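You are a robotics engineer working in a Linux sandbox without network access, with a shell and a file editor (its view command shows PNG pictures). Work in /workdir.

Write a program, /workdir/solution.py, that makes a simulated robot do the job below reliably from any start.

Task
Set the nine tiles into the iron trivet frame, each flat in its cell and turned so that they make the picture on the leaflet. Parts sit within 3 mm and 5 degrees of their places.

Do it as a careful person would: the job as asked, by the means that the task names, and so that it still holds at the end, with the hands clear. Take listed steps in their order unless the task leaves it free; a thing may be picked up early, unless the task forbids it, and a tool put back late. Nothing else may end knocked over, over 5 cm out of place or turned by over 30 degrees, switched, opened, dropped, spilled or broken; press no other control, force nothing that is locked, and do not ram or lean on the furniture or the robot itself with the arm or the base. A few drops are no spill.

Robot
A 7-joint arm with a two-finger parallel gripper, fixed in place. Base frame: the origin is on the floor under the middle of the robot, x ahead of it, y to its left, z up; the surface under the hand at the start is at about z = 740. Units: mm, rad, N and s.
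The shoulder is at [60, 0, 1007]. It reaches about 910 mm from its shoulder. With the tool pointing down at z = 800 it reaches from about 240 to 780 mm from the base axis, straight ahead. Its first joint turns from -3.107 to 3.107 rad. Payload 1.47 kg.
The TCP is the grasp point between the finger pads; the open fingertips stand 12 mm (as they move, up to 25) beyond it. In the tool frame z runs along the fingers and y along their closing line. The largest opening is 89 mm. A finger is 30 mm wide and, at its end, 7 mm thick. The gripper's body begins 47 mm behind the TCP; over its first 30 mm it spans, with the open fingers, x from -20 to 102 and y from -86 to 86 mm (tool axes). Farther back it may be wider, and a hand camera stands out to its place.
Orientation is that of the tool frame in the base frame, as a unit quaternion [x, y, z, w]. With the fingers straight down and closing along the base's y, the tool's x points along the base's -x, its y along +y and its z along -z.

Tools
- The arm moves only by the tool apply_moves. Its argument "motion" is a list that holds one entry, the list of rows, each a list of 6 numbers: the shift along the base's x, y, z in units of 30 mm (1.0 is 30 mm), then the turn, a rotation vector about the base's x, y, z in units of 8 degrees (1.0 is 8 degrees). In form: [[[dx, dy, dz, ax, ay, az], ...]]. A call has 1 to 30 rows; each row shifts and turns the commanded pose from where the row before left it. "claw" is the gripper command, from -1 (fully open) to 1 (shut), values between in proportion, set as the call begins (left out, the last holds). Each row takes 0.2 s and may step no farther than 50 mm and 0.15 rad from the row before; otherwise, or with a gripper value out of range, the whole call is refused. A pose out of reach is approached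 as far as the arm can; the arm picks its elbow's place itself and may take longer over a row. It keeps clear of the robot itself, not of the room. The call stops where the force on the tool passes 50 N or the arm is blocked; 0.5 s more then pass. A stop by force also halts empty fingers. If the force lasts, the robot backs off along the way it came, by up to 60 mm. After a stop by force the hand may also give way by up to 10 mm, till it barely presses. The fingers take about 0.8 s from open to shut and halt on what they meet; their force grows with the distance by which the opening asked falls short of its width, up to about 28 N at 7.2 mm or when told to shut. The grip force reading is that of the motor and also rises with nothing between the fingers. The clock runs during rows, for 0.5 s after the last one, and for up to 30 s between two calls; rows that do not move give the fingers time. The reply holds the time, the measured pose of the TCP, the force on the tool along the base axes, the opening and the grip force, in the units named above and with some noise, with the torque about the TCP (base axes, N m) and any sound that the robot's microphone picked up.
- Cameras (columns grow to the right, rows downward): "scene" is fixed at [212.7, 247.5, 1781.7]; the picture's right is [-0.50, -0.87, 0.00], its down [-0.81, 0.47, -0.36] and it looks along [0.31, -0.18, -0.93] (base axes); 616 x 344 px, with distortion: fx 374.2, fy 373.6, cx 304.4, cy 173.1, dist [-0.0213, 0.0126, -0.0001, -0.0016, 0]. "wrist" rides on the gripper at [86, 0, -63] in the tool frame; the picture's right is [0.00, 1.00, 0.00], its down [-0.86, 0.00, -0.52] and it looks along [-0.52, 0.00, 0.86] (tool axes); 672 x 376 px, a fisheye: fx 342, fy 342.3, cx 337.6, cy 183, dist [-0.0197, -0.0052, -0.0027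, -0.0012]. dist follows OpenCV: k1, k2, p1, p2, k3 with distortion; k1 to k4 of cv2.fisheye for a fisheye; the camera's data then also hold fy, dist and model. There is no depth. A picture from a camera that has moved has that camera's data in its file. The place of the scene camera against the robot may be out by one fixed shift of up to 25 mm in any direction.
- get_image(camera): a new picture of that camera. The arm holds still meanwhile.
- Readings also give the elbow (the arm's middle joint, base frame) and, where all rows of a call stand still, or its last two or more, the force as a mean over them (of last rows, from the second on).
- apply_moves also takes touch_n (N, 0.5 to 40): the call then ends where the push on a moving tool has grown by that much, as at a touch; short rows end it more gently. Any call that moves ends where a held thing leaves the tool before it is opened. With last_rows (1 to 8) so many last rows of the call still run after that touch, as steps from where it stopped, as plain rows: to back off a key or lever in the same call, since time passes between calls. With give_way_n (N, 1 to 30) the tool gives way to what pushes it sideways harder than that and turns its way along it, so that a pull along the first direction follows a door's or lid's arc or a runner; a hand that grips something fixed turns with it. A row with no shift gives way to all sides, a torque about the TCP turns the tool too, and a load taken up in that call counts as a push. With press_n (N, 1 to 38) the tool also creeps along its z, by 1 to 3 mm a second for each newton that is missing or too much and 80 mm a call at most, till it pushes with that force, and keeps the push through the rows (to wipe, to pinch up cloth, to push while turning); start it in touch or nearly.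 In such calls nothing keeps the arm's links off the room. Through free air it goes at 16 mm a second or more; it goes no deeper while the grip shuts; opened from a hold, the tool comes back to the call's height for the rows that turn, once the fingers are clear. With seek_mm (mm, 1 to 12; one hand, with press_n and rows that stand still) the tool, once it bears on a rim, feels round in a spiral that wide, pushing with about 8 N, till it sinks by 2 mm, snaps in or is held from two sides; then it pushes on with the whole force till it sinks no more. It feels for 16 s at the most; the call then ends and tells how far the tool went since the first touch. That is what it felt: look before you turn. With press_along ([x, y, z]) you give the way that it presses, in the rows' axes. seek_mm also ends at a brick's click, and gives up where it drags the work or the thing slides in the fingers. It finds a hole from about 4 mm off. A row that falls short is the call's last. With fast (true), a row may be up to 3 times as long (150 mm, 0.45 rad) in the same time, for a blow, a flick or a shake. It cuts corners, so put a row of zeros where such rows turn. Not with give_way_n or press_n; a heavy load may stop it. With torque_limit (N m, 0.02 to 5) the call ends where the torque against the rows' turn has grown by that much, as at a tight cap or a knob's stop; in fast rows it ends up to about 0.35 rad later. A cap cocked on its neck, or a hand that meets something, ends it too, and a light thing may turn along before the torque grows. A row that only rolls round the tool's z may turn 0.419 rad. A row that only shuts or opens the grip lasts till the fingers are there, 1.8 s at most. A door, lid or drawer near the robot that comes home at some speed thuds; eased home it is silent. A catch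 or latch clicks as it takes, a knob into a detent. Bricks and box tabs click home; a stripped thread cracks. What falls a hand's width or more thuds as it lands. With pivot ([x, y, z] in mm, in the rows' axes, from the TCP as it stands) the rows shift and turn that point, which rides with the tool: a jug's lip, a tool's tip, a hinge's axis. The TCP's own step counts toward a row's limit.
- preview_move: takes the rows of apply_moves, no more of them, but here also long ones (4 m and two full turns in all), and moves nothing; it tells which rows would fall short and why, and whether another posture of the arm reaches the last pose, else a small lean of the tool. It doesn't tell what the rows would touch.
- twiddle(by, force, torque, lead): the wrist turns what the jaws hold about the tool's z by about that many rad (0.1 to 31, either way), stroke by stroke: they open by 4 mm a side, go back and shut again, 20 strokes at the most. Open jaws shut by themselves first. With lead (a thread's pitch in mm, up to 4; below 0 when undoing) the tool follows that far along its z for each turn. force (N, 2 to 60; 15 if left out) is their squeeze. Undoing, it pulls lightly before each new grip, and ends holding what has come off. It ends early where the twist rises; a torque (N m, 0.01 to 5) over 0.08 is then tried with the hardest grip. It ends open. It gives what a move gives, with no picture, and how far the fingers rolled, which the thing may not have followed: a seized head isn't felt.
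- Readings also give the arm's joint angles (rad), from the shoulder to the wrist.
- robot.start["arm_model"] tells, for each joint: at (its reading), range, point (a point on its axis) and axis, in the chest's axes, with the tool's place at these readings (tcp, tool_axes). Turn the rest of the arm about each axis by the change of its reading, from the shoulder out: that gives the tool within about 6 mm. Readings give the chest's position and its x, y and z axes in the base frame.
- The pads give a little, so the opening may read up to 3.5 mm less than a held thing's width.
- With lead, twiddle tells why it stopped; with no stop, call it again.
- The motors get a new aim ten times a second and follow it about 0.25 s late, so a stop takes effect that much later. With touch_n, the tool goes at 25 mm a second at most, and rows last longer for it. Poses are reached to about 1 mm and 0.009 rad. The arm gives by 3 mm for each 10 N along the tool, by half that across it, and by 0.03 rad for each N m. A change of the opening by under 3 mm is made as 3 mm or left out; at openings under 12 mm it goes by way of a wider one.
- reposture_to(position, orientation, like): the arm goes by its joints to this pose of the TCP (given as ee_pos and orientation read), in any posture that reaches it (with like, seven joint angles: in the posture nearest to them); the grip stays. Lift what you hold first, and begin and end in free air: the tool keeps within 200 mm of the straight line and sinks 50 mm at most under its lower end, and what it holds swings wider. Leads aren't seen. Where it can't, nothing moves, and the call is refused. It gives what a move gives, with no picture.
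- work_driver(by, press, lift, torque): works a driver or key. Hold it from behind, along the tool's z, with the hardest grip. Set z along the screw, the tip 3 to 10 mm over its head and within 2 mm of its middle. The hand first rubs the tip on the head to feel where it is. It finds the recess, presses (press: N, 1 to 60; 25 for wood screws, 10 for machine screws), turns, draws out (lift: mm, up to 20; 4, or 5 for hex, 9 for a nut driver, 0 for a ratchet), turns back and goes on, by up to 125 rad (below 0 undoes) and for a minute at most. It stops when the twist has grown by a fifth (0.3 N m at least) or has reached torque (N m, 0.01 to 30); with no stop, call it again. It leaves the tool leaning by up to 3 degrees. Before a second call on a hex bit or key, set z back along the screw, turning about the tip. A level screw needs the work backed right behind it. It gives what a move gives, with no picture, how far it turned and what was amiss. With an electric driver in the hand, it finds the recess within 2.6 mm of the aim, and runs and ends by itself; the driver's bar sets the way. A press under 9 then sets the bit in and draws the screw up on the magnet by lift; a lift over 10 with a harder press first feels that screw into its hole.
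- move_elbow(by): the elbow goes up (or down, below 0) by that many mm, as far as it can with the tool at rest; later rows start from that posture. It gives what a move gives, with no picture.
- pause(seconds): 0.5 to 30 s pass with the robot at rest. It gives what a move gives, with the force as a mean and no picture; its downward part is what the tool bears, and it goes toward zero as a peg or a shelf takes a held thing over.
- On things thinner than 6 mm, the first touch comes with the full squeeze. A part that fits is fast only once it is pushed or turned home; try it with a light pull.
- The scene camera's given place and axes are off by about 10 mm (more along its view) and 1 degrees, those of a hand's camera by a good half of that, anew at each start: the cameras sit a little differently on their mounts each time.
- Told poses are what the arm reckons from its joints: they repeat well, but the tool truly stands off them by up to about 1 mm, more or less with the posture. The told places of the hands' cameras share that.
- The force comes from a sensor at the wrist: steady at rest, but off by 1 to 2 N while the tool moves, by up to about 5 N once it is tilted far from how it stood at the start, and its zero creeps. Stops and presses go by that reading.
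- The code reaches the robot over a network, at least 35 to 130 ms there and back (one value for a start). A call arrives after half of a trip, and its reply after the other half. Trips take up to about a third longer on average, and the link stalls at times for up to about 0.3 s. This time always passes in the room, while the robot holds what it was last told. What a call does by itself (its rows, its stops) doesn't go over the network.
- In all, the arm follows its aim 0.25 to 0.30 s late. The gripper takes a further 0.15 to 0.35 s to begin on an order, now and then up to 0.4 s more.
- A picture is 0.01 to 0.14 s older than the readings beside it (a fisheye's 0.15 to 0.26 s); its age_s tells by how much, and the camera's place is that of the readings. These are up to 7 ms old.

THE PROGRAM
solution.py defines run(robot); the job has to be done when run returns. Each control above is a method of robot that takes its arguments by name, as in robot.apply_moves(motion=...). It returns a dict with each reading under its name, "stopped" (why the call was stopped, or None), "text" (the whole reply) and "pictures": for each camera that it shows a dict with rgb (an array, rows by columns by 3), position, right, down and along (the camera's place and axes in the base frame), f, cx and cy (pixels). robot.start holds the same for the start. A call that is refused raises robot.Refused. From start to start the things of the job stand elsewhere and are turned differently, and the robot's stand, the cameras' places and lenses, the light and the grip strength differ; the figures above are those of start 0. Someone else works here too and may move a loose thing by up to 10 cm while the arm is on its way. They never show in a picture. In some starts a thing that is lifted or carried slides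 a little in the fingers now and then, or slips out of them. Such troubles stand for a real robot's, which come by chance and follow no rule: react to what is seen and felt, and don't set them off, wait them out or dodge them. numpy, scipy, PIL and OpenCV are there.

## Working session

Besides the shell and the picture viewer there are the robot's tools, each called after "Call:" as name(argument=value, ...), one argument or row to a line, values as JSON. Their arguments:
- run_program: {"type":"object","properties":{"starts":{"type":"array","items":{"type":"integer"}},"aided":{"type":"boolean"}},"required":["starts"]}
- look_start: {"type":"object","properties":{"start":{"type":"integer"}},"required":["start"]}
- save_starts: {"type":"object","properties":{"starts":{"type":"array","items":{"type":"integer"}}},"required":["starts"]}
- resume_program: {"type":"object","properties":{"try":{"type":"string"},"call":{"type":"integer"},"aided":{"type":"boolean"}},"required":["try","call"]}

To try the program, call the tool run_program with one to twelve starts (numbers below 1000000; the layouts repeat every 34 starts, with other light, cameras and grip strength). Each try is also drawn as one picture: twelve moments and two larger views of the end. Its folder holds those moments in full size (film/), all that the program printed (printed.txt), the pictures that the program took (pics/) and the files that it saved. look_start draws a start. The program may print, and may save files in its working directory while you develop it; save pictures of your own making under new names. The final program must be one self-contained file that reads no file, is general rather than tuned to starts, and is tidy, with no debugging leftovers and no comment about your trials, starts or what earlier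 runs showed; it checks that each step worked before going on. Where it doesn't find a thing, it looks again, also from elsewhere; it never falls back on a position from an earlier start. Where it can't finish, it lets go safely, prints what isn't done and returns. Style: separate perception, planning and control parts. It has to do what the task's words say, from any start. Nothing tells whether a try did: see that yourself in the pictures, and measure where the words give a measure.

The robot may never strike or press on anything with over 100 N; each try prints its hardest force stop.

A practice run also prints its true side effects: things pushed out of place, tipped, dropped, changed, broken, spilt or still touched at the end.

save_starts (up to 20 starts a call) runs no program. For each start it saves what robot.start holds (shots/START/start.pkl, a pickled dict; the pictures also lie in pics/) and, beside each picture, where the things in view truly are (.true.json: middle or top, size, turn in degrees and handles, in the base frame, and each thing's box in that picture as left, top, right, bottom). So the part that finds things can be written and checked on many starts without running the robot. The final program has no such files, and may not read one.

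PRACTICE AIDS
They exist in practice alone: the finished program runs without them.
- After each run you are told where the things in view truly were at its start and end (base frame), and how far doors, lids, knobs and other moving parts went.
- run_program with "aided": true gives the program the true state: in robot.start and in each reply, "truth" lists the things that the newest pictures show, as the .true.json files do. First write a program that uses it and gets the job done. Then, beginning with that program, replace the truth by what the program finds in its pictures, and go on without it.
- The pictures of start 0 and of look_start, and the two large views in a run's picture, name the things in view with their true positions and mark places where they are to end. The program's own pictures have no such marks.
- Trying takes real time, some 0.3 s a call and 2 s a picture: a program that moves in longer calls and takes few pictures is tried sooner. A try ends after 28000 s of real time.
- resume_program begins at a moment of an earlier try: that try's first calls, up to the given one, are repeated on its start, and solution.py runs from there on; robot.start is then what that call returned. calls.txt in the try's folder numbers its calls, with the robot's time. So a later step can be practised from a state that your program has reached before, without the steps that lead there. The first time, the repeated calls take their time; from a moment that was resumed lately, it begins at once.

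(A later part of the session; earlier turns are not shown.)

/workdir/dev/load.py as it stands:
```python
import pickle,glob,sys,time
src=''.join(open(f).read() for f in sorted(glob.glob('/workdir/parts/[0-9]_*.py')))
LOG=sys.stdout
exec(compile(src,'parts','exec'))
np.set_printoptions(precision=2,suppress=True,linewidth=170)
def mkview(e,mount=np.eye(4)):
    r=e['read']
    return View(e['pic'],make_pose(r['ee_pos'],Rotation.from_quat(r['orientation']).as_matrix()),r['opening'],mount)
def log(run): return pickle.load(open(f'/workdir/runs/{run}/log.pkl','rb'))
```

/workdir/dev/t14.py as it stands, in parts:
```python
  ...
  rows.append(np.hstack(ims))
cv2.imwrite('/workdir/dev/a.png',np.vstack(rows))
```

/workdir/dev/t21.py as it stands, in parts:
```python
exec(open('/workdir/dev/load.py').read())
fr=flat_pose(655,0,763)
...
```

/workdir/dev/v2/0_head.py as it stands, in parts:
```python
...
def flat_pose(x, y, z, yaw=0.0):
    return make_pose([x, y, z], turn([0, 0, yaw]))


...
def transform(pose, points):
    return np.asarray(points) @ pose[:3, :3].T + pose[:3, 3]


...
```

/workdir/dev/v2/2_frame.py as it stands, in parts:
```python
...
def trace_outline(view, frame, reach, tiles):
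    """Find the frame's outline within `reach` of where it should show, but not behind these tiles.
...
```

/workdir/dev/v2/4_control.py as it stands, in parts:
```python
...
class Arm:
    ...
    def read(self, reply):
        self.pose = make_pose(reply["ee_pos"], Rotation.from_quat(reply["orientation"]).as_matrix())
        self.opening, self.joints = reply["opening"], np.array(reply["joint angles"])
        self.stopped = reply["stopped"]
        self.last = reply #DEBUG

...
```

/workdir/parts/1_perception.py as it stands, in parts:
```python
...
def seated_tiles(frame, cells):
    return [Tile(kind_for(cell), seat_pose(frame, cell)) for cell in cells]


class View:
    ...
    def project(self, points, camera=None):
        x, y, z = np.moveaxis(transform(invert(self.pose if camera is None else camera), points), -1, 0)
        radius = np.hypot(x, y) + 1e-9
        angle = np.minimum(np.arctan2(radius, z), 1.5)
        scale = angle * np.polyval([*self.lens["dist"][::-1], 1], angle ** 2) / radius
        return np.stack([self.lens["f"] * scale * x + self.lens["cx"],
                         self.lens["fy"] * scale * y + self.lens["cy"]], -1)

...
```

```bash
cd /workdir && cat > dev/story.sh <<'E'
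#!/bin/bash
# story.sh run from-pattern-count lines
grep -n -E "TESTDROP|PLAN|face at|down at|TROUBLE|CHECK|picture|seen|held|^mount|SURVEY|frame fit" runs/$1/log.txt | sed -n "${2},${3}p" | cut -c1-${W:-230}
E
chmod +x dev/story.sh; grep -n TESTDROP runs/015_start34/log.txt; awk 'NR>=1' runs/015_start34/log.txt | grep -n -E "TESTDROP|PLAN|face at|down at|TROUBLE|CHECK|picture|seen|held|^mount|SURVEY|frame fit" | awk -F: '/TESTDROP/{c++} c>=7' | head -70 | cut -c1-260
```

```text
52:TESTDROP (0, 0) [-7.5 64.2  6. ] -21.5 0.0
86:TESTDROP (1, 0) [34.2 19.3  6. ] 10.6 0.0
150:TESTDROP (0, -1) [ -3.2 -58.1   6. ] -88.3 0.0
202:TESTDROP (-1, 0) [-48.5 -60.9   6. ] -176.6 0.0
236:TESTDROP (-1, -1) [-51.3 -64.7   6. ] -173.5 0.0
270:TESTDROP (-1, 1) [-95.6 -23.7   6. ] 61.1 0.0
299:TESTDROP (1, -1) [ 44.6 -57.2   6. ] -85.5 0.0
299:TESTDROP (1, -1) [ 44.6 -57.2   6. ] -85.5 0.0
301:TROUBLE test drop
305:  picture 52
306:  seen [('leaf', '[500.  -56.6 768.6] -179.9 0.3', 1.0), ('petal', '[499.7  -1.4 768.8] -179.7 0.3', 0.99), ('leaf', '[600.2 -55.2 774.1] -89.7 14.4', 0.99), ('petal', '[554.4  54.3 768.5] 90.2 0.3', 0.99), ('petal', '[610.1  -0.9 768.2] 0.2 0.3', 0.99), (
307:PLAN leaf [600.2 -55.2 774.1] -89.7 14.4 hold [ 0.   0.  25.1] 83.9 0.0 (1, -1) cost 0.8 SLIDE [609.4 -56.1 769. ] -90.0 0.0
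309:  picture 53
310:  seen [('leaf', '[599.6 -55.5 774.8] -89.6 14.9', 0.99), ('petal', '[609.4  -1.  768.5] 0.0 0.2', 0.99), ('petal', '[554.6 -56.2 768.7] -89.3 0.5', 0.79)]
311:  picture 54
312:  frame fit [-0.07  0.15 -0.23] [-0.03  0.03 -0.02] [42.  3.] 44 of 43
313:  CHECK (1, -1) 0.37 [  3.5 -38.3 -76.9] -13.2 37.8 False
317:  face at 4.2
322:  picture 55
323:  frame fit [-0.03  0.09 -0.19] [-0.02  0.02 -0.03] [62.  6.] 66 of 54
324:  CHECK (1, -1) 0.99 [ 0.1 -2.9  2.4] 0.1 5.9 False
328:  picture 56
330:  picture 57
332:  picture 58
334:  picture 59
336:  picture 60
338:  picture 61
340:mount [ 3.56  2.94 -5.49] [-0.32  0.21 -0.48] frame [553.2   2.6 763. ] [-0.   0.   0.8] [(91, 68), (31, 31), (21, 21), (117, 126), (32, 58), (0, 0)] [0.15 1.01]
343:  picture 62
345:  picture 63
347:  picture 64
349:  picture 65
351:  picture 66
352:mount [  4.88   0.5  -10.49] [-0.01  0.7   0.21] frame [554.    4.1 763. ] [ 0.02  0.03 -0.44] [(142, 106), (81, 73), (55, 100), (84, 100), (83, 140)] [0.58 5.86]
354:SURVEY frame [554.    4.1 763. ] 0.1 0.0 leaflet [ 720.8 -136.5  740. ] -0.5 0.0 3 [('leaf', '[ 644.6 -395.2  751. ] 5.2 0.0', 0.99), ('leaf', '[610.7 -57.4 769. ] -91.2 0.0', 0.99), ('leaf', '[ 501.1 -364.2  751. ] 22.6 0.0', 0.98)]
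355:PLAN leaf [610.7 -57.4 769. ] -91.2 0.0 hold [ 0.   0.  25.1] 85.3 0.0 (1, -1) cost -0.0 SLIDE [609.1 -50.8 769. ] -89.9 0.0
357:  picture 67
358:  seen [('leaf', '[611.7 -55.6 772.1] -89.9 6.1', 0.99), ('petal', '[559.2 -55.8 769.5] -89.9 0.6', 0.99)]
359:  picture 68
360:  frame fit [ 0.    2.42 -0.48] [-0.03  0.01 -0.04] [7. 0.] 0 of 65
364:  face at 0.3
369:  picture 69
370:  frame fit [ 0.01  2.42 -0.5 ] [-0.02 -0.01 -0.22] [13.  0.] 6 of 75
372:  picture 70
373:  frame fit [-0.    2.14 -0.09] [0.01 0.   0.01] [8. 0.] 5 of 85
374:TROUBLE a tile doesn't show in its cell
378:  picture 71
379:  seen [('petal', '[614.6  -1.2 768.7] -0.0 0.3', 1.0), ('petal', '[558.9  54.3 768.4] 90.2 0.6', 0.99), ('petal', '[559.2 -56.4 769.3] -89.8 0.7', 0.99), ('petal', '[504.4  -1.4 769.3] -180.0 0.6', 0.99), ('leaf', '[610.7 -55.1 771.4] -90.5 6.6', 0.99), (
380:PLAN leaf [610.7 -55.1 771.4] -90.5 6.6 hold [ 0.   0.  25.1] -5.2 0.0 (1, -1) cost -1.3 SLIDE [609.1 -50.8 769. ] -89.9 0.0
382:  picture 72
383:  seen [('leaf', '[606.5 -60.2 772.3] -90.4 6.6', 0.99), ('petal', '[610.3  -5.9 769.3] 0.2 0.7', 0.99)]
384:  picture 73
385:  frame fit [0.2  0.   1.54] [-0.01  0.09 -0.03] [ 0. 74.] 73 of 86
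386:  CHECK (1, -1) 0.22 [-10.6  -2.1  -5.4] 2.0 21.4 False
390:  face at 0.5
395:  picture 74
396:  frame fit [0.53 0.   1.45] [-0.04  0.07  0.02] [ 0. 77.] 71 of 106
397:  CHECK (1, -1) 0.31 [-5.8  0.2 -3.9] -8.0 34.7 False
399:  picture 75
400:  frame fit [-0.33  0.    1.13] [-0.03  0.07 -0.01] [ 0. 76.] 70 of 108
401:  CHECK (1, -1) 0.15 [-15.    2.5 -35.1] -0.9 2.9 False
402:TROUBLE a tile doesn't show in its cell
406:  picture 76
407:  seen [('leaf', '[499.9 -62.  770.8] -179.9 0.7', 1.0), ('petal', '[499.4  -6.6 770.7] -179.8 0.5', 1.0), ('petal', '[554.5 -61.5 770.1] -89.7 0.8', 0.99), ('leaf', '[607.  -60.4 772.3] -90.0 6.3', 0.99), ('petal', '[554.2  48.8 770.5] 90.2 0.6', 0.99), (
408:PLAN leaf [607.  -60.4 772.3] -90.0 6.3 hold [ 0.   0.  25.1] 173.7 0.0 (1, -1) cost 1.1 SLIDE [609.1 -50.8 769. ] -89.9 0.0
410:  picture 77
411:  seen [('leaf', '[606.6 -50.1 772.1] -89.9 5.4', 0.99), ('petal', '[554.2 -51.2 769.3] -90.1 0.4', 0.87)]
412:  picture 78
413:  frame fit [ 0.37 -0.33 -0.11] [-0.03 -0.11 -0.22] [38. 31.] 63 of 31
414:  CHECK (1, -1) 0.99 [-1.3 -2.6  3.2] 0.2 5.5 False
418:  face at 0.8
423:  picture 79
424:  frame fit [ 0.45 -0.47 -0.09] [-0.03 -0.1  -0.2 ] [41. 62.] 103 of 55
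425:  CHECK (1, -1) 0.99 [-1.2 -0.3  0.7] 0.1 0.2 True
426:PLAN leaf [ 501.1 -364.2  751. ] 22.6 0.0 hold [ 0.   0.  14.2] 0.0 0.0 (1, 1) cost 3.5 
428:  picture 80
429:  seen [('leaf', '[ 504.4 -354.1  751.2] 22.7 0.2', 0.97)]
```

```bash
cd /workdir && grep -n -E "TESTDROP|PLAN|face at|down at|TROUBLE|CHECK|picture|seen|held|^mount|SURVEY|frame fit" runs/015_start39/log.txt | awk -F: '/TESTDROP/{c++} c>=5' | head -90 | cut -c1-260
```

```text
283:TESTDROP (-1, -1) [-61.8 -45.1   6. ] -177.6 0.0
285:TROUBLE test drop
289:  picture 50
290:  seen [('petal', '[553.7 -54.  768.6] -90.2 0.4', 1.0), ('petal', '[609.5   1.1 768.3] 0.1 0.2', 1.0), ('leaf', '[495.1 -47.3 776.8] 177.3 7.4', 1.0), ('sunflower', '[553.7   2.  768.5] -0.1 0.1', 0.99), ('petal', '[498.5   1.8 768.7] 179.7 0.6', 0.88)]
291:PLAN leaf [495.1 -47.3 776.8] 177.3 7.4 hold [ 0.   0.  25.1] 176.5 0.0 (-1, -1) cost 0.7 SLIDE [498.6 -53.3 769.1] 180.0 0.0
293:  picture 51
294:  seen [('leaf', '[494.9 -47.  777.3] 177.4 7.2', 0.99), ('petal', '[498.1   2.1 769. ] 179.6 0.3', 0.92)]
295:  picture 52
296:  frame fit [-0.43 -0.09 -0.  ] [-0.01  0.04 -0.01] [43. 25.] 68 of 61
297:  CHECK (-1, -1) 0.18 [ 26.3  -2.6 -34.3] -16.0 4.1 False
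301:  face at 0.9
306:  picture 53
307:  frame fit [-0.12 -0.19 -0.02] [ 0.    0.03 -0.02] [52. 41.] 89 of 62
308:  CHECK (-1, -1) 0.97 [ 0.  -3.1  2.8] 2.2 6.0 False
312:  picture 54
314:  picture 55
316:  picture 56
318:  picture 57
320:  picture 58
322:  picture 59
324:mount [-4.78  0.89 15.06] [-0.45  0.15  0.36] frame [550.9   1.9 763. ] [-0.   -0.    0.16] [(68, 56), (49, 47), (31, 30), (99, 121), (43, 39), (0, 0)] [0.21 2.36]
327:  picture 60
329:  picture 61
331:  picture 62
333:  picture 63
335:  picture 64
336:mount [ -6.02 -14.73   5.  ] [-2.71  0.36  0.39] frame [554.3   3.3 763. ] [ 0.05 -0.07 -0.9 ] [(111, 128), (83, 89), (116, 125), (76, 87), (74, 111)] [1.32 3.98]
337:TROUBLE the views of the frame don't agree
343:  picture 65
345:  picture 66
347:  picture 67
349:  picture 68
351:  picture 69
353:  picture 70
355:mount [-6.08  1.32 13.44] [-0.02  0.29  0.34] frame [553.4   2.4 763. ] [0.   0.   0.49] [(42, 41), (24, 21), (112, 89), (167, 128), (114, 102), (166, 147)] [0.17 0.46]
358:  picture 71
360:  picture 72
362:  picture 73
364:  picture 74
366:  picture 75
367:mount [ -7.02 -15.56   5.38] [-2.8   0.47  0.71] frame [554.1   3.4 763. ] [ 0.   -0.11 -0.75] [(117, 128), (83, 94), (124, 135), (75, 87), (76, 107)] [1.51 4.12]
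368:TROUBLE the views of the frame don't agree
374:  picture 76
376:  picture 77
378:  picture 78
380:  picture 79
382:  picture 80
384:  picture 81
386:mount [-0.45  8.04 18.76] [-0.23 -0.15  0.49] frame [546.7   3.6 763.1] [ 0.01 -0.   -1.25] [(64, 43), (7, 11), (110, 90), (165, 153), (58, 60), (8, 2)] [0.71 2.57]
389:  picture 82
391:  picture 83
393:  picture 84
395:  picture 85
397:  picture 86
398:mount [ -6.17 -16.17   5.64] [-3.31  0.59  0.56] frame [553.7   1.6 763. ] [ 0.08 -0.01 -0.75] [(116, 133), (71, 66), (111, 124), (80, 80), (77, 105)] [0.71 2.37]
400:SURVEY frame [553.7   1.6 763. ] -1.5 0.1 leaflet [748.1   6.8 740. ] -11.1 0.0 5 [('leaf', '[ 571.9 -446.1  751. ] -91.7 0.0', 0.99), ('leaf', '[ 620.1 -204.   751. ] 176.4 0.0', 0.99), ('leaf', '[487.7 -53.9 769. ] -177.8 0.0', 0.97), ('leaf', '[ 616.5 -
401:PLAN leaf [487.7 -53.9 769. ] -177.8 0.0 hold [ 0.   0.  25.1] 170.7 0.0 (-1, -1) cost 2.5 SLIDE [497.2 -52.  768.9] 178.5 0.0
403:  picture 87
404:  seen [('petal', '[510.7  -0.5 771.8] 179.5 3.3', 0.98), ('leaf', '[510.8 -53.  774.5] -177.8 6.6', 0.98)]
405:  picture 88
406:  frame fit [0.   0.07 0.04] [ 0.01  0.05 -0.08] [18.  0.] 12 of 59
410:  face at -2.3
415:  picture 89
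416:  frame fit [-0.08  2.42 -1.66] [-0.14 -0.12 -0.18] [29.  3.] 17 of 63
418:  picture 90
419:  frame fit [-0.19  1.33 -2.48] [-0.19 -0.16  0.04] [36. 21.] 25 of 95
420:TROUBLE a tile doesn't show in its cell
424:  picture 91
425:  seen [('petal', '[560.8 -57.2 769.1] -90.2 3.3', 1.0), ('leaf', '[505.7 -56.9 772.4] -180.0 3.2', 1.0), ('petal', '[505.8  -1.  772.3] 179.4 3.5', 1.0), ('petal', '[559.9  54.4 769. ] 90.0 3.3', 0.99), ('sunflower', '[560.7  -1.1 769.2] -0.1 3.4', 0.99),
426:PLAN leaf [505.7 -56.9 772.4] -180.0 3.2 hold [ 0.   0.  25.1] 172.7 0.0 (-1, -1) cost 1.6 SLIDE [497.2 -52.  768.9] 178.5 0.0
428:  picture 92
429:  seen [('leaf', '[510.7 -56.3 772.9] -179.9 3.3', 0.99)]
430:  picture 93
431:  frame fit [ 0.16  2.58 -0.73] [-0.01 -0.05 -0.43] [36.  1.] 21 of 67
435:  face at -5.0
440:  picture 94
441:  frame fit [-0.4   2.26 -1.62] [-0.13 -0.11 -0.1 ] [31.  1.] 17 of 64
443:  picture 95
444:  frame fit [ 0.33  0.76 -2.07] [-0.14 -0.17 -0.03] [31. 21.] 28 of 87
445:TROUBLE a tile doesn't show in its cell
449:  picture 96
450:  seen [('petal', '[561.  -56.8 769.1] -90.2 3.2', 1.0), ('leaf', '[505.4 -56.3 772.5] -179.9 3.3', 1.0), ('petal', '[506.   -0.6 772.3] 179.4 3.5', 1.0), ('sunflower', '[560.9  -0.6 768.9] -0.2 3.4', 0.99), ('petal', '[560.1  54.7 768.9] 90.0 3.3', 0.99)]
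451:PLAN leaf [505.4 -56.3 772.5] -179.9 3.3 hold [ 0.   0.  25.1] 142.7 0.0 (-1, -1) cost 1.4 SLIDE [497.2 -52.  768.9] 178.5 0.0
453:  picture 97
454:  seen [('leaf', '[507.3 -61.6 773.2] -179.9 3.2', 0.98)]
455:  picture 98
456:  frame fit [-0.55 -0.   -0.12] [-0.02  0.02  0.1 ] [ 0. 21.] 19 of 48
457:  CHECK (-1, -1) 0.24 [-4.1  2.4 -0.5] 15.4 12.2 False
461:  face at -5.2
462:TROUBLE the fingertips didn't meet the tile's face
```

```bash
cd /workdir && cat > dev/t22.py <<'E'
exec(open('/workdir/dev/load.py').read())
run=sys.argv[1]; idx=[int(i) for i in sys.argv[2].split(',')]; reach=float(sys.argv[3]); filled=eval(sys.argv[4])
L=log(run); good=L[12]['mount']; frame=flat_pose(*eval(sys.argv[5]))
ims=[]
for i in idx:
    v=mkview(L[i],good); o=trace_outline(v,frame,reach,seated_tiles(frame,filled))
    im=cv2.resize(v.rgb[...,::-1].astype(np.uint8),None,fx=1,fy=1)
    for p in v.project(transform(v.pose,o.rays*100)): cv2.circle(im,tuple(np.round(p).astype(int)),1,(0,0,255),-1)
    cv2.putText(im,str(i),(5,20),0,.7,(0,255,255),2); ims.append(im)
while len(ims)%2: ims.append(ims[0]*0)
cv2.imwrite('dev/a.png',np.vstack([np.hstack(ims[i:i+2]) for i in range(0,len(ims),2)]))
E
grep "^mount" runs/015_start39/log.txt | head -2;  grep "^mount" runs/015_start34/log.txt | head -2; python dev/t22.py 015_start39 57,59,60,61,62,64 20 "set(CELLS)-{(-1,-1),(-1,1),(1,-1)}" "(553.6,1.7,763,0)"
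```

```text
mount [-4.96 10.59 18.21] [0.1  0.06 0.24] frame [546.2   5.  763.1] [ 0.    0.01 -0.35] [(76, 75), (0, 0), (103, 110), (167, 168), (84, 84), (17, 17)] [0.71 1.92]
mount [-7.04 -0.23 13.81] [-0.28  0.31  0.41] frame [553.7   1.6 763. ] [-0.01  0.04  0.06] [(127, 126), (86, 80), (121, 119), (83, 81), (122, 121)] [0.18 0.59]
mount [ 6.59 12.55 -3.35] [ 0.25  0.02 -0.37] frame [548.9   2.5 763.1] [-0.    0.01  1.52] [(80, 80), (3, 3), (119, 119), (168, 168), (81, 79), (7, 0)] [0.59 2.71]
mount [ 6.85  4.77 -7.02] [ 0.07  0.31 -0.04] frame [554.3  -1.1 763. ] [-0.    0.01 -0.38] [(130, 118), (99, 87), (110, 112), (84, 75), (126, 126)] [0.14 0.36]
```

View /workdir/dev/a.png

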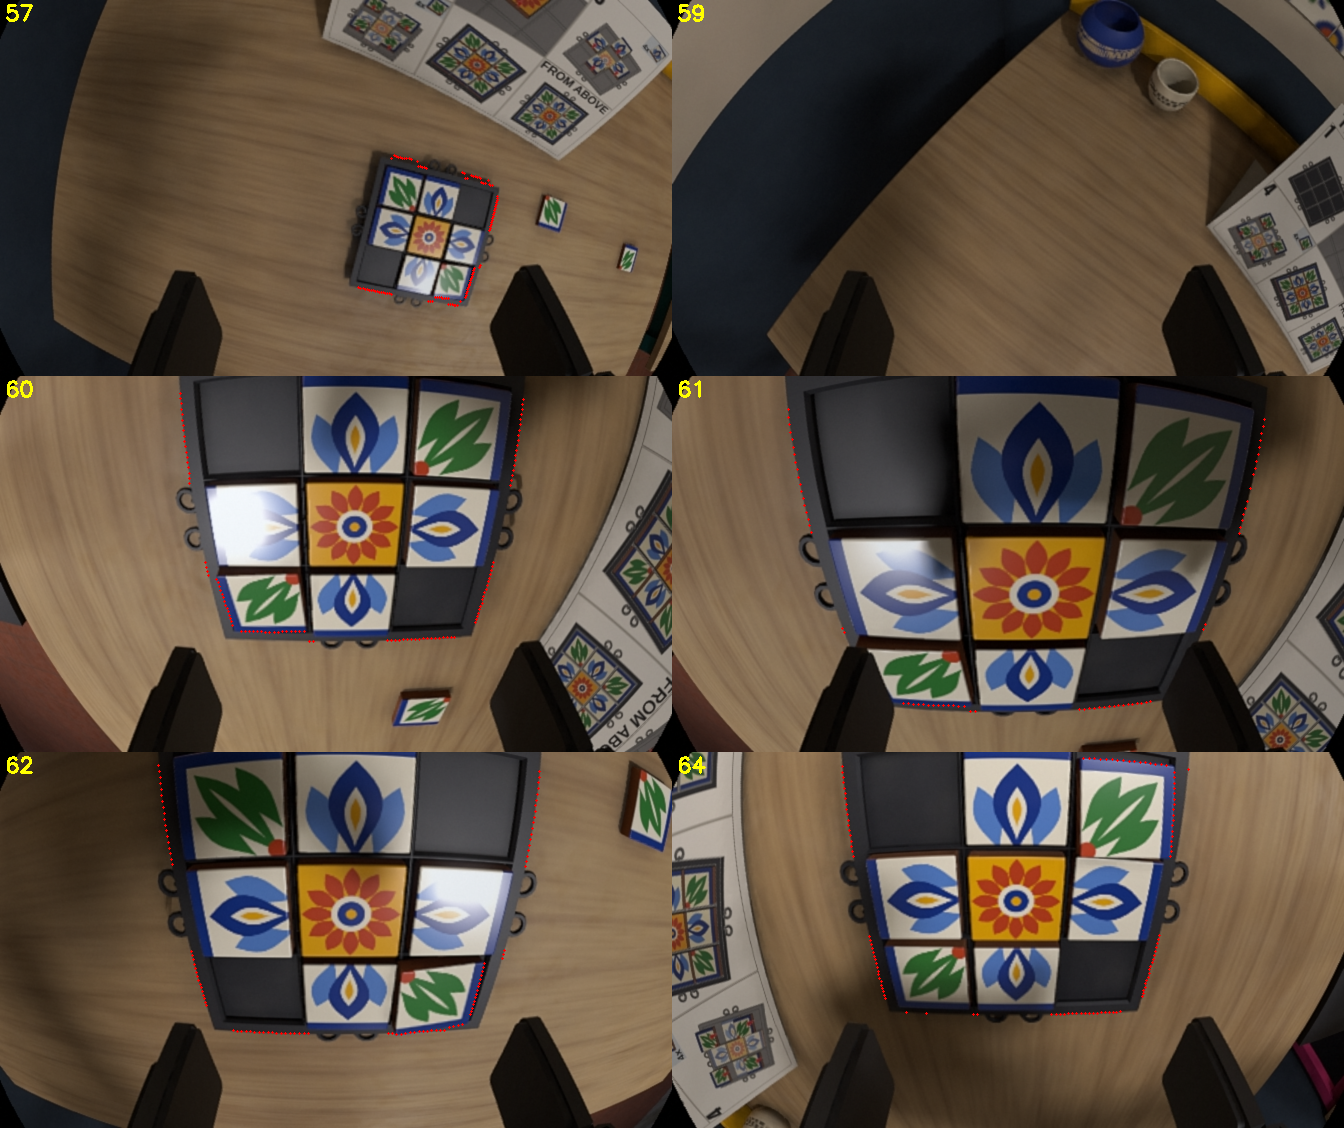

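```bash
cd /workdir && grep -n "stopped" runs/015_start46/log.txt | grep -v "force on the tool changed" | cut -c1-330; N=$(grep -n "stopped" runs/015_start46/log.txt | grep -v "force on the tool changed\|left the tool" | head -1 | cut -d: -f1); sed -n "$((N-14)),$((N+10))p" runs/015_start46/log.txt | sed "s/stopped in row \([0-9]*\): the force on the tool changed.*/TOUCH row \1/" | cut -c1-250
```

```text
233:   move 17 {'press_n': 5.0, 'press_along': [0, 0, -1]} to [549.5 -55.6 803.8] 0.2 0.0 err [ 0.5 -0.2 -6.1] [ 0.1  0.  -0.3] q [-0.45  0.35  0.34  2.14 -0.18  0.67  0.02] o 20.0 F [-0.6, -0.4, -0.8] t 310.2 stopped in row 9: the force on the tool passed its limit at 50 N (the readings are from after the stop); the commanded p
395:   move 28 {} to [660.8  53.  810.2] 89.3 0.0 err [-56.2  33.7  -1. ] [  0.2   0.1 -41.3] q [ 0.45  0.49 -0.32  1.89  0.22  0.8  -0.83] o 39.2 F [-0.5, -0.3, -1.2] t 538.1 stopped in row 19: the held thing left the tool; the commanded pose is now the measured one
396:TROUBLE stopped in row 19: the held thing left the tool; the commanded pose is now the measured one
PLAN leaf [553.6 -55.7 775.1] 172.7 12.1 hold [ 0.   0.  25.1] -179.2 0.0 (-1, -1) cost 0.9 SLIDE [549.5 -55.6 769. ] 179.3 0.0
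   move 16 {'claw': -0.3513513513513513} to [553.6 -55.7 828.1] -6.4 0.0 err [-0.2  0.8 -0.7] [ 0.   0.2 -0.4] q [-0.4   0.3   0.3   2.11 -0.12  0.75  0.1 ] o 60.0 F [-0.1, -0.1, -0.8] t 299.5 
  picture 38
  seen [('petal', '[550.1  -0.7 769.1] 179.1 0.4', 0.99), ('petal', '[604.5 -56.7 768.9] -90.7 0.3', 0.97), ('leaf', '[553.9 -55.6 776.4] 172.9 11.5', 0.81)]
   move 5 {'claw': -0.3513513513513513} to [498.9 -49.5 848.1] -6.4 0.0 err [0.4 0.2 0.2] [ 0.   0.2 -0.4] q [-0.43  0.09  0.32  2.31 -0.04  0.75  0.04] o 60.0 F [-0.1, 0.1, -0.8] t 301.6 
  picture 39
  seen [('leaf', '[553.5 -56.5 775.7] 172.9 11.8', 1.0), ('petal', '[550.1  -1.6 768.8] 179.0 0.2', 0.99)]
  picture 40
  frame fit [ 0.61 -1.01 -0.24] [-0.02 -0.02  0.06] [41. 42.] 83 of 83
  CHECK (-1, -1) 1.00 [-3.4 -0.2  6.7] -6.4 11.8 False
   move 2 {} to [553.5 -56.5 827.9] -6.2 0.0 err [-0.1  0.4 -0.4] [ 0.   0.2 -0.7] q [-0.44  0.3   0.34  2.11 -0.14  0.76  0.11] o 60.0 F [-0.4, 0.0, -0.7] t 303.2 
   move 2 {'claw': 0.5495495495495495} to [553.5 -56.4 827.8] -6.2 0.0 err [-0.1  0.1 -0.1] [ 0.   0.2 -0.2] q [-0.44  0.3   0.34  2.11 -0.14  0.76  0.1 ] o 20.0 F [-0.4, -0.3, -0.8] t 304.8 
   move 17 {'touch_n': 3.0} to [553.5 -56.5 794.7] -6.2 0.0 err [0.4 0.2 9.1] [ 0.1  0.2 -0.2] q [-0.43  0.35  0.32  2.12 -0.17  0.7   0.12] o 20.0 F [-0.5, -0.1, 0.0] t 308.0 TOUCH row 11
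  face at 3.1
   move 17 {'press_n': 5.0, 'press_along': [0, 0, -1]} to [549.5 -55.6 803.8] 0.2 0.0 err [ 0.5 -0.2 -6.1] [ 0.1  0.  -0.3] q [-0.45  0.35  0.34  2.14 -0.18  0.67  0.02] o 20.0 F [-0.6, -0.4, -0.8] t 310.2 stopped in row 9: the force on the tool pass
   move 2 {} to [549.5 -55.6 817.7] 0.2 0.0 err [ 0.4 -0.2  0. ] [ 0.1 -0.1 -0.4] q [-0.46  0.31  0.35  2.14 -0.16  0.72  0.  ] o 20.0 F [-0.4, 0.0, -0.8] t 311.3 
   move 2 {'claw': -0.3513513513513513} to [549.6 -55.6 817.7] 0.2 0.0 err [ 0.3 -0.1 -0.1] [ 0.1 -0.1 -0.4] q [-0.45  0.31  0.35  2.14 -0.16  0.72  0.  ] o 60.0 F [-0.4, 0.0, -0.7] t 312.9 
   move 7 {} to [549.7 -55.7 862.7] 0.2 0.0 err [ 0.5  0.7 -0.5] [ 0.1 -0.1 -0.4] q [-0.46  0.22  0.36  2.1  -0.1   0.83 -0.04] o 60.0 F [-0.4, 0.1, -0.7] t 314.9 
  picture 41
  frame fit [ 0.38 -0.34 -0.08] [-0.01 -0.   -0.  ] [58. 42.] 100 of 88
  CHECK (-1, -1) 0.99 [-0.5  0.4 -0.1] 0.4 1.0 True
PLAN leaf [ 619.7 -160.4  751. ] 105.9 0.0 hold [ 0.   0.  14.2] 0.0 0.0 (-1, 1) cost 2.8 
   move 19 {'claw': -0.3513513513513513} to [ 619.7 -160.4  810.2] 105.9 0.0 err [ 0.8 -1.2 -1.1] [ 0.   0.3 -0.1] q [-0.74  0.64  0.55  1.72 -0.41  0.9  -1.87] o 60.0 F [-0.4, 0.1, -0.5] t 319.8 
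  picture 42
  seen [('leaf', '[ 621.6 -159.2  751.3] 106.1 0.5', 0.99)]
```

```bash
cd /workdir && for r in 015_start35 015_start38 015_start40 015_start46; do echo == $r; grep -E "TESTDROP|PLAN|face at|TROUBLE|CHECK.*False|^mount" runs/$r/log.txt | grep -v "test drop" | cut -c1-170; done; for r in runs/01[0-5]_*; do grep "^mount" $r/log.txt | sed -n 2p | sed 's/.*\] \[(/(/'; done | sort -t'[' -k2 | awk '{print $(NF-1),$NF}' | tr '\n' ' '
```

```text
== 015_start35
mount [ -2.93  -1.14 -16.26] [ 0.1  -0.14 -0.38] frame [551.2 -98.5 763. ] [ 0.    0.   -0.22] [(97, 95), (40, 36), (82, 79), (168, 168), (97, 93), (43, 37)] [0.25 1.97]
mount [ -2.6   -3.82 -16.99] [ 0.08 -0.3  -0.1 ] frame [553.5 -99.2 763. ] [ 0.01  0.01 -0.29] [(168, 168), (123, 118), (151, 132), (122, 117), (168, 156)] [0.16 0.42]
PLAN sunflower [430.4  95.4 751. ] 29.1 0.0 hold [ 0.   0.  14.2] 0.0 0.0 (0, 0) cost 0.9 
TESTDROP (0, 0) [-29.8  84.1   6. ] 0.1 0.0
PLAN sunflower [523.5 -14.1 774.4] -0.9 0.0 hold [ 0.   0.  14.2] 0.0 0.0 (0, 0) cost 1.4 
PLAN petal [ 537.6 -254.9  751. ] -173.4 0.0 hold [ 0.   0.  14.2] 180.0 0.0 (-1, 0) cost 0.6 
TESTDROP (-1, 0) [-61.   -2.8   6. ] 179.8 0.0
PLAN petal [493.9 -99.2 770.8] 179.2 7.0 hold [ 0.   0.  25.1] 167.9 0.0 (-1, 0) cost -1.5 SLIDE [498.5 -98.9 769. ] 179.7 0.0
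  CHECK (-1, 0) 0.98 [ 4.2 -0.2  2.6] -0.3 6.5 False
  face at 1.9
PLAN petal [ 347.8 -130.9  751. ] 68.1 0.0 hold [ 0.   0.  14.2] 0.0 0.0 (0, 1) cost 0.8 
TESTDROP (0, 1) [ 6.2 44.1  6. ] 116.7 0.0
PLAN petal [557.1 -51.1 774.7] 119.9 11.2 hold [ 0.   0.  20.7] 0.0 0.0 (0, 1) cost 3.7 
TROUBLE the fingers missed the tile
PLAN petal [566.3 -50.  776.2] 116.5 6.8 hold [ 0.   0.  18.7] 0.0 0.0 (0, 1) cost 2.4 
PLAN petal [490.4 177.6 751. ] -168.5 0.0 hold [ 0.   0.  14.2] 180.0 0.0 (0, -1) cost 1.4 
PLAN petal [ 638.  -381.8  751. ] -10.4 0.0 hold [ 0.   0.  14.2] -90.0 0.0 (1, 0) cost 3.0 
TESTDROP (1, 0) [60.4  0.3  6. ] 5.9 0.0
PLAN petal [608.4 -99.1 769.1] -0.4 0.0 hold [ 0.   0.  25.1] -9.8 0.0 (1, 0) cost -3.7 SLIDE [608.5 -99.5 769. ] -0.3 0.0
PLAN leaf [610.4  85.3 751. ] 45.1 0.0 hold [ 0.   0.  14.2] 0.0 0.0 (1, 1) cost 2.6 
TESTDROP (1, 1) [55.1 58.4  6. ] 10.2 0.0
PLAN leaf [603.8 -40.8 773.8] 1.3 0.0 hold [ 0.   0.  25.1] -5.6 0.0 (1, 1) cost -0.2 SLIDE [608.8 -44.5 769. ] -0.3 0.0
  CHECK (1, 1) 0.02 [-10.7  -0.5 -17.2] 6.0 66.0 False
  face at -0.0
PLAN leaf [ 359.3 -236.9  751. ] 164.6 0.0 hold [ 0.   0.  14.2] 90.0 0.0 (-1, -1) cost 2.6 
TESTDROP (-1, -1) [-95.  -59.9   6. ] 176.9 0.0
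PLAN leaf [ 447.  -158.1  764.6] 179.3 38.9 hold [ 0.   1.2 21.8] 90.0 15.0 None cost 11.3 
PLAN leaf [ 612.4 -281.5  751. ] -116.7 0.0 hold [ 0.   0.  14.2] 0.0 0.0 (1, -1) cost 2.5 
PLAN leaf [ 492.9 -331.9  751. ] -95.8 0.0 hold [ 0.   0.  14.2] 90.0 0.0 (-1, -1) cost 2.8 
PLAN leaf [ 342.8 -366.2  751. ] 22.1 0.0 hold [ 0.   0.  14.2] 0.0 0.0 (-1, 1) cost 3.4 
  CHECK (-1, 0) 0.17 [ 17.9  16.4 -24.4] 3.5 26.0 False
== 015_start38
mount [4.21 2.06 3.05] [ 0.03 -0.2  -0.32] frame [700.3   0.5 763. ] [0.   0.02 0.18] [(84, 84), (77, 77), (168, 168), (126, 126), (84, 84), (84, 84)] [0.22 1.2 ]
mount [0.46 0.29 2.43] [ 0.03 -0.03 -0.04] frame [704.4   1.4 763. ] [-0.02  0.05 -0.32] [(126, 126), (88, 79), (125, 119), (82, 76), (126, 126)] [0.25 0.67]
PLAN sunflower [653.7 166.  751. ] 56.0 0.0 hold [ 0.   0.  14.2] 0.0 0.0 (0, 0) cost 0.7 
TESTDROP (0, 0) [ 6.  -9.8  6. ] 96.1 0.1
PLAN sunflower [711.2  -7.8 773.8] 5.7 0.0 hold [ 0.   0.  14.2] 0.0 0.0 (0, 0) cost 1.7 
PLAN petal [713.4 267.3 751. ] -178.6 0.0 hold [ 0.   0.  14.2] 180.0 0.0 (-1, 0) cost 0.9 
TESTDROP (-1, 0) [-67.5  -4.6   6. ] -170.3 0.1
PLAN leaf [ 661.6 -147.3  756.5] 95.0 0.0 hold [ 0.   0.  14.2] 180.0 0.0 (1, -1) cost 1.0 
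TROUBLE a leaf tile isn't where it was
PLAN petal [637.1  -0.4 773.1] -176.1 7.8 hold [ 0.   0.  18.7] 180.0 0.0 (-1, 0) cost 2.7 
TROUBLE the fingers missed the tile
PLAN petal [636.9   0.3 772.3] 180.0 7.8 hold [ 0.   0.  25.1] -179.9 0.0 (-1, 0) cost 2.4 SLIDE [649.4   1.7 769.1] 179.7 0.0
  CHECK (-1, 0) 0.01 [ 39.9   1.8 -80. ] 2.1 19.6 False
  face at -0.1
PLAN petal [487.  -78.7 751. ] 36.4 0.0 hold [ 0.   0.  14.2] 0.0 0.0 (0, 1) cost 1.0 
TROUBLE stopped in row 10: the held thing left the tool; the commanded pose is now the measured one
PLAN petal [681.8  36.4 778.4] 81.9 10.0 hold [ 0.   0.  14.2] 0.0 0.0 (0, 1) cost 2.0 
PLAN petal [621.1 360.6 751. ] -59.5 0.0 hold [ 0.   0.  14.2] 0.0 0.0 (0, -1) cost 1.5 
TESTDROP (0, -1) [  1.7 -67.9   6. ] -78.6 0.1
PLAN petal [704.7 -64.2 773.5] -77.7 0.0 hold [ 0.   0.  14.2] 0.0 0.0 (0, -1) cost 2.1 
PLAN petal [ 799.1 -262.8  751. ] -115.9 0.0 hold [ 0.   0.6 18.4] 90.0 25.0 None cost 9.7 
PLAN petal [ 610.1 -399.7  751. ] -126.0 0.0 hold [ 0.   0.  14.2] 0.0 0.0 (1, 0) cost 2.3 
TESTDROP (1, 0) [-60.6   9.7   5.9] 17.7 0.1
PLAN petal [651.1  11.6 780.2] 12.3 0.0 hold [ 0.   0.  14.2] 0.0 0.0 (1, 0) cost 2.2 
PLAN leaf [ 667.1 -156.   751. ] -86.0 0.0 hold [ 0.   0.  14.2] 180.0 0.0 (1, -1) cost 2.5 
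TESTDROP (1, -1) [ 57.  -50.9   6. ] -81.3 0.1
PLAN leaf [759.  -53.5 768.6] -90.5 0.0 hold [ 0.   0.  25.1] -3.9 0.0 (1, -1) cost -3.5 SLIDE [759.1 -53.9 769. ] -90.3 0.0
PLAN leaf [ 670.3 -269.5  751. ] -160.8 0.0 hold [ 0.   0.  14.2] 90.0 0.0 (-1, -1) cost 2.8 
TESTDROP (-1, -1) [ 3.2 -1.4  6.1] -147.0 0.1
PLAN leaf [710.    0.3 779.9] -148.0 0.0 hold [ 0.   0.  14.2] 180.0 0.0 (-1, -1) cost 3.9 
PLAN leaf [754.  -45.9 770.6] 89.8 0.0 hold [ 0.   0.  20.7] 0.0 0.0 (-1, 1) cost 11.3 
TROUBLE a leaf tile isn't where it was
PLAN leaf [416.7 136.6 751. ] -137.0 0.0 hold [ 0.   0.  14.2] 180.0 0.0 (-1, 1) cost 3.2 
PLAN leaf [ 525.8 -276.   751. ] -162.2 0.0 hold [ 0.   0.  14.2] 90.0 0.0 (1, 1) cost 3.8 
== 015_start40
mount [5.97 1.8  2.45] [-0.25 -0.07 -0.12] frame [653.5 -50.5 763. ] [-0.    0.    0.06] [(84, 84), (81, 80), (167, 166), (166, 168), (84, 84), (71, 71)] [0.15 0.37]
mount [5.21 0.21 2.54] [-0.52  0.15 -0.13] frame [654.4 -50.9 763. ] [ 0.01  0.04 -0.01] [(126, 126), (83, 76), (118, 116), (87, 75), (126, 126)] [0.16 0.46]
PLAN sunflower [518.9 299.9 751. ] 11.4 0.0 hold [ 0.   0.  14.2] 0.0 0.0 (0, 0) cost 1.3 
TESTDROP (0, 0) [ 63.7 -44.3   6. ] -23.4 0.0
PLAN sunflower [717.6 -95.6 773.7] 66.6 0.0 hold [ 0.   0.  14.2] 180.0 0.0 (0, 0) cost 2.1 
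PLAN petal [ 694.6 -209.9  751. ] -64.8 0.0 hold [ 0.   0.  14.2] 0.0 0.0 (0, -1) cost 0.4 
TROUBLE stopped in row 5: the held thing left the tool; the commanded pose is now the measured one
PLAN petal [ 650.4 -105.1  771. ] -91.9 6.2 hold [ 0.   0.  25.1] 81.8 0.0 (0, -1) cost -1.1 SLIDE [ 654.5 -105.9  769. ] -89.9 0.0
  CHECK (0, -1) 0.99 [-0.4 -3.8  2.8] -2.0 6.0 False
  face at 0.6
PLAN petal [487.4  70.8 751. ] 50.7 0.0 hold [ 0.   0.  14.2] 0.0 0.0 (0, 1) cost 0.7 
TESTDROP (0, 1) [  6.9 -80.    6. ] 60.3 0.0
PLAN petal [719.  153.5 751. ] -163.8 0.0 hold [ 0.   0.  14.2] 180.0 0.0 (-1, 0) cost 0.9 
TESTDROP (-1, 0) [-44.7  -6.1   6. ] -177.0 0.0
PLAN petal [599.6 -56.2 771.2] -176.6 6.0 hold [ 0.   0.  25.1] 170.6 0.0 (-1, 0) cost 0.1 SLIDE [599.4 -51.  769. ] -179.9 0.0
  CHECK (-1, 0) 0.99 [-0.7  5.1  2.7] 3.4 6.3 False
  face at 1.1
PLAN petal [ 384.5 -289.8  751. ] 15.9 0.0 hold [ 0.   0.  14.2] 0.0 0.0 (1, 0) cost 1.4 
TROUBLE stopped in row 4: the held thing left the tool; the commanded pose is now the measured one
PLAN petal [ 385.3 -290.7  751. ] 20.0 0.0 hold [ 0.   0.  14.2] 180.0 0.0 (0, 1) cost 1.5 
TESTDROP (0, 1) [-15.9 -28.1   6. ] 74.4 0.0
PLAN petal [639.3 -80.4 779.6] 73.9 0.0 hold [ 0.   0.  14.2] 0.0 0.0 (0, 1) cost 2.2 
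PLAN petal [ 663.7 -195.4  751. ] 39.9 0.0 hold [ 0.   0.  14.2] -90.0 0.0 (1, 0) cost 2.7 
TROUBLE the fingers missed the tile
PLAN petal [ 695.1 -288.6  751. ] 39.8 0.0 hold [ 0.   0.  14.2] 0.0 0.0 (1, 0) cost 0.9 
PLAN leaf [ 570.3 -211.6  751. ] -162.7 0.0 hold [ 0.   0.  14.2] 90.0 0.0 (-1, -1) cost 2.4 
TESTDROP (-1, -1) [-45.5 -58.6   6. ] 178.1 0.0
PLAN leaf [ 603.8 -105.9  774.1] 178.6 12.8 hold [ 0.   0.  25.1] 170.3 0.0 (-1, -1) cost -1.2 SLIDE [ 599.5 -106.   769. ] -179.9 0.0
  CHECK (-1, -1) 0.95 [-4.7  0.2  5.6] -1.3 12.8 False
  face at 3.2
  CHECK (-1, -1) 0.99 [-5.   0.1  3. ] 0.1 6.2 False
mount [4.44 2.34 2.64] [-0.28 -0.06 -0.23] frame [653.7 -49.1 763. ] [-0.    0.   -0.16] [(125, 121), (168, 150), (64, 54), (101, 105), (65, 75), (46, 53)] [0.24 0.99]
mount [  4.13 -12.62  -3.77] [-2.91  0.69  0.33] frame [654.3 -50.6 763. ] [-0.01 -0.   -1.43] [(102, 131), (65, 99), (121, 134), (93, 104), (121, 130)] [0.48 2.15]
PLAN leaf [ 596.8 -105.6  769. ] -180.0 0.0 hold [ 0.   0.  25.1] 168.9 0.0 (-1, -1) cost -2.5 SLIDE [ 598.1 -104.4  769. ] 178.7 0.0
  face at -0.4
TROUBLE a tile doesn't show in its cell
PLAN leaf [ 604.1 -107.6  771.2] -180.0 2.6 hold [ 0.   0.  25.1] 138.8 0.0 (-1, -1) cost -0.0 SLIDE [ 598.1 -104.4  769. ] 178.7 0.0
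  face at -4.2
  CHECK (-1, -1) 0.99 [-1.9  3.5  1.6] 0.6 3.0 False
mount [6.83 0.24 2.55] [-0.39 -0.13 -0.08] frame [653.6 -50.8 763. ] [-0.   -0.   -0.35] [(77, 77), (70, 68), (168, 163), (126, 116), (80, 79), (96, 90)] [0.12 0.33]
mount [5.44 0.1  2.4 ] [-0.55  0.1  -0.13] frame [654.3 -51.  763. ] [0.03 0.01 0.01] [(126, 124), (81, 75), (110, 115), (85, 74), (127, 124)] [0.18 0.48]
PLAN leaf [ 597.3 -105.1  769. ] -179.8 0.0 hold [ 0.   0.  25.1] -161.3 0.0 (-1, -1) cost -2.8 SLIDE [ 599.3 -106.   769. ] -180.0 0.0
PLAN leaf [481.5 -44.  751. ] -31.2 0.0 hold [ 0.   0.  14.2] 0.0 0.0 (-1, 1) cost 2.8 
PLAN leaf [622.4 277.3 751. ] 169.0 0.0 hold [ 0.   0.  14.2] -90.0 0.0 (1, 1) cost 3.4 
TESTDROP (1, 1) [56.  64.9  6. ] 24.8 0.0
PLAN leaf [711.   13.2 776.8] 25.2 5.7 hold [ 0.   0.  14.2] 90.0 0.0 (1, 1) cost 4.2 
PLAN leaf [ 569.5 -395.4  751. ] 129.9 0.0 hold [ 0.   0.  14.2] 90.0 0.0 (1, -1) cost 3.5 
  CHECK (-1, 0) 0.27 [ 18.1  16.8 -41.1] 2.6 38.5 False
== 015_start46
mount [ 0.2  -0.94 -5.79] [ 0.47  0.26 -0.47] frame [603.9  -0.6 763. ] [ 0.    0.01 -0.28] [(84, 84), (69, 63), (168, 168), (168, 168), (84, 84), (69, 63)] [0.21 2.06]
mount [-1.01 -2.54 -6.09] [0.35 0.09 0.1 ] frame [605.1  -1.3 763. ] [ 0.02  0.03 -0.63] [(164, 140), (120, 100), (154, 131), (123, 100), (168, 145)] [0.15 0.41]
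PLAN sunflower [588.  196.6 751. ] 24.7 0.0 hold [ 0.   0.  14.2] 0.0 0.0 (0, 0) cost 0.7 
TESTDROP (0, 0) [-7.9 -5.2  6. ] -2.6 0.0
PLAN sunflower [599.5  -4.7 773.8] -3.4 0.0 hold [ 0.   0.  25.1] 2.9 0.0 (0, 0) cost 0.5 SLIDE [605.1  -1.3 769. ] -0.7 0.0
  CHECK (0, 0) 0.28 [-5.1 -1.  -8.6] -9.4 33.6 False
  face at -0.7
PLAN petal [404.5  26.5 751. ] -72.4 0.0 hold [ 0.   0.  14.2] 0.0 0.0 (0, -1) cost 0.8 
TESTDROP (0, -1) [ 37.9 -79.    6. ] -98.6 0.0
PLAN petal [642.7 -79.8 773.9] -99.2 0.0 hold [ 0.   0.  14.2] 0.0 0.0 (0, -1) cost 1.7 
PLAN petal [710.4 216.3 751. ] 146.5 0.0 hold [ 0.   0.  14.2] 0.0 0.0 (0, 1) cost 1.0 
TESTDROP (0, 1) [-89.2  34.4   6. ] 110.6 0.0
PLAN petal [559.1 302.3 751. ] -45.7 0.0 hold [ 0.   0.  14.2] 0.0 0.0 (1, 0) cost 1.2 
TESTDROP (1, 0) [66.2  4.9  6. ] -1.1 0.0
PLAN petal [670.4   2.7 773.6] -5.4 0.0 hold [ 0.   0.  14.2] 0.0 0.0 (1, 0) cost 1.9 
PLAN petal [ 720.7 -268.1  751. ] -152.9 0.0 hold [ 0.   0.  14.2] 0.0 0.0 (0, 1) cost 2.0 
TESTDROP (0, 1) [-75.4 -11.4   6. ] 114.3 0.0
PLAN petal [529.6 -11.3 773.3] 109.5 0.0 hold [ 0.   0.  14.2] 180.0 0.0 (-1, 0) cost 2.5 
PLAN petal [476.2  30.5 751. ] 63.8 0.0 hold [ 0.   0.  14.2] -90.0 0.0 (0, 1) cost 2.5 
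PLAN leaf [ 416.4 -108.2  751. ] 132.6 0.0 hold [ 0.   0.  14.2] 90.0 0.0 (-1, -1) cost 2.6 
TESTDROP (-1, -1) [-49.8 -53.4   6. ] 176.4 0.0
PLAN leaf [553.6 -55.7 775.1] 172.7 12.1 hold [ 0.   0.  25.1] -179.2 0.0 (-1, -1) cost 0.9 SLIDE [549.5 -55.6 769. ] 179.3 0.0
  CHECK (-1, -1) 1.00 [-3.4 -0.2  6.7] -6.4 11.8 False
  face at 3.1
PLAN leaf [ 619.7 -160.4  751. ] 105.9 0.0 hold [ 0.   0.  14.2] 0.0 0.0 (-1, 1) cost 2.8 
TESTDROP (-1, 1) [-44.8  55.2   6. ] 88.7 0.0
PLAN leaf [557.7  53.5 773.7] 90.7 13.7 hold [ 0.   0.  25.1] -84.5 0.0 (-1, 1) cost 0.0 SLIDE [550.8  54.4 769. ] 89.3 0.0
  CHECK (-1, 1) 0.98 [ 0.1 -7.8  5.7] 1.3 13.9 False
  face at 3.8
  CHECK (-1, 1) 0.99 [ 0.2 -3.2  2.5] 0.7 6.0 False
mount [-0.3  -1.86 -4.27] [-0.    0.24 -0.47] frame [601.5  -0.4 763. ] [ 0.    0.   -0.77] [(92, 84), (58, 57), (21, 21), (109, 84), (52, 58), (39, 38)] [0.28 2.53]
mount [-1.4  -2.3  -6.01] [0.4  0.17 0.15] frame [605.   -1.2 763. ] [ 0.01  0.02 -0.68] [(164, 123), (103, 80), (138, 102), (114, 101), (166, 140)] [0.15 0.38]
PLAN leaf [552.1  56.  769. ] 89.4 0.0 hold [ 0.   0.  25.1] -112.9 0.0 (-1, 1) cost -2.9 SLIDE [550.7  54.5 769. ] 89.3 0.0
  CHECK (-1, 1) 0.98 [ 0.4 -3.2  2.5] 0.7 5.7 False
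  face at 1.5
  CHECK (-1, 1) 0.99 [ 0.5 -1.5  2.4] 0.4 5.6 False
mount [-0.92 -1.72 -6.24] [ 0.54  0.39 -0.48] frame [605.   -1.4 763. ] [0.   0.   1.04] [(78, 78), (58, 57), (132, 127), (162, 159), (119, 97), (136, 135)] [0.12 0.28]
mount [-1.17 -2.37 -6.14] [0.39 0.14 0.1 ] frame [605.2  -1.3 763. ] [ 0.03  0.   -0.66] [(148, 118), (103, 79), (160, 115), (113, 104), (167, 144)] [0.17 0.46]
PLAN leaf [550.   57.1 769. ] 89.7 0.0 hold [ 0.   0.  25.1] -83.0 0.0 (-1, 1) cost -2.4 SLIDE [550.8  54.3 769. ] 89.3 0.0
  CHECK (-1, 1) 0.99 [ 0.3 -1.7  2.6] 0.3 5.6 False
  face at 0.8
PLAN leaf [ 635.9 -366.2  751. ] -149.6 0.0 hold [ 0.   0.  14.2] 0.0 0.0 (1, -1) cost 3.2 
PLAN leaf [431.3 192.8 751. ] -169.0 0.0 hold [ 0.   0.  14.2] 90.0 0.0 (1, 1) cost 3.4 
TROUBLE stopped in row 19: the held thing left the tool; the commanded pose is now the measured one
PLAN leaf [589.8 122.9 760.8] -71.5 27.6 hold [ 0.   0.  14.2] 0.0 0.0 (1, 1) cost 2.5 
  CHECK (-1, 0) 0.49 [ 1.2 -1.   1.9] -0.4 7.0 False
[0.11 0.25] 0.3 ] [0.12 0.28] [0.12 0.38] [0.13 0.34] 0.4 ] [0.14 0.34] [0.14 0.34] [0.14 0.34] [0.14 0.36] [0.14 0.36] [0.14 0.36] [0.14 0.36] [0.14 0.39] [0.15 0.38] [0.15 0.41] [0.15 0.47] [0.15 0.48] [0.16 0.37] [0.16 0.39] [0.16 0.42] [0.16 0.42] [0.16 0.42] [0.16 0.42] [0.16 0.46] [0.16 0.46] [0.16 0.51] [0.17 0.38] [0.17 0.44] [0.18 0.38] [0.18 0.46] [0.18 0.47] [0.18 0.49] 0.5 ] [0.18 0.59] 0.4 ] [0.21 0.46] [0.21 0.49] [0.22 0.61] [0.25 0.67] 
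```

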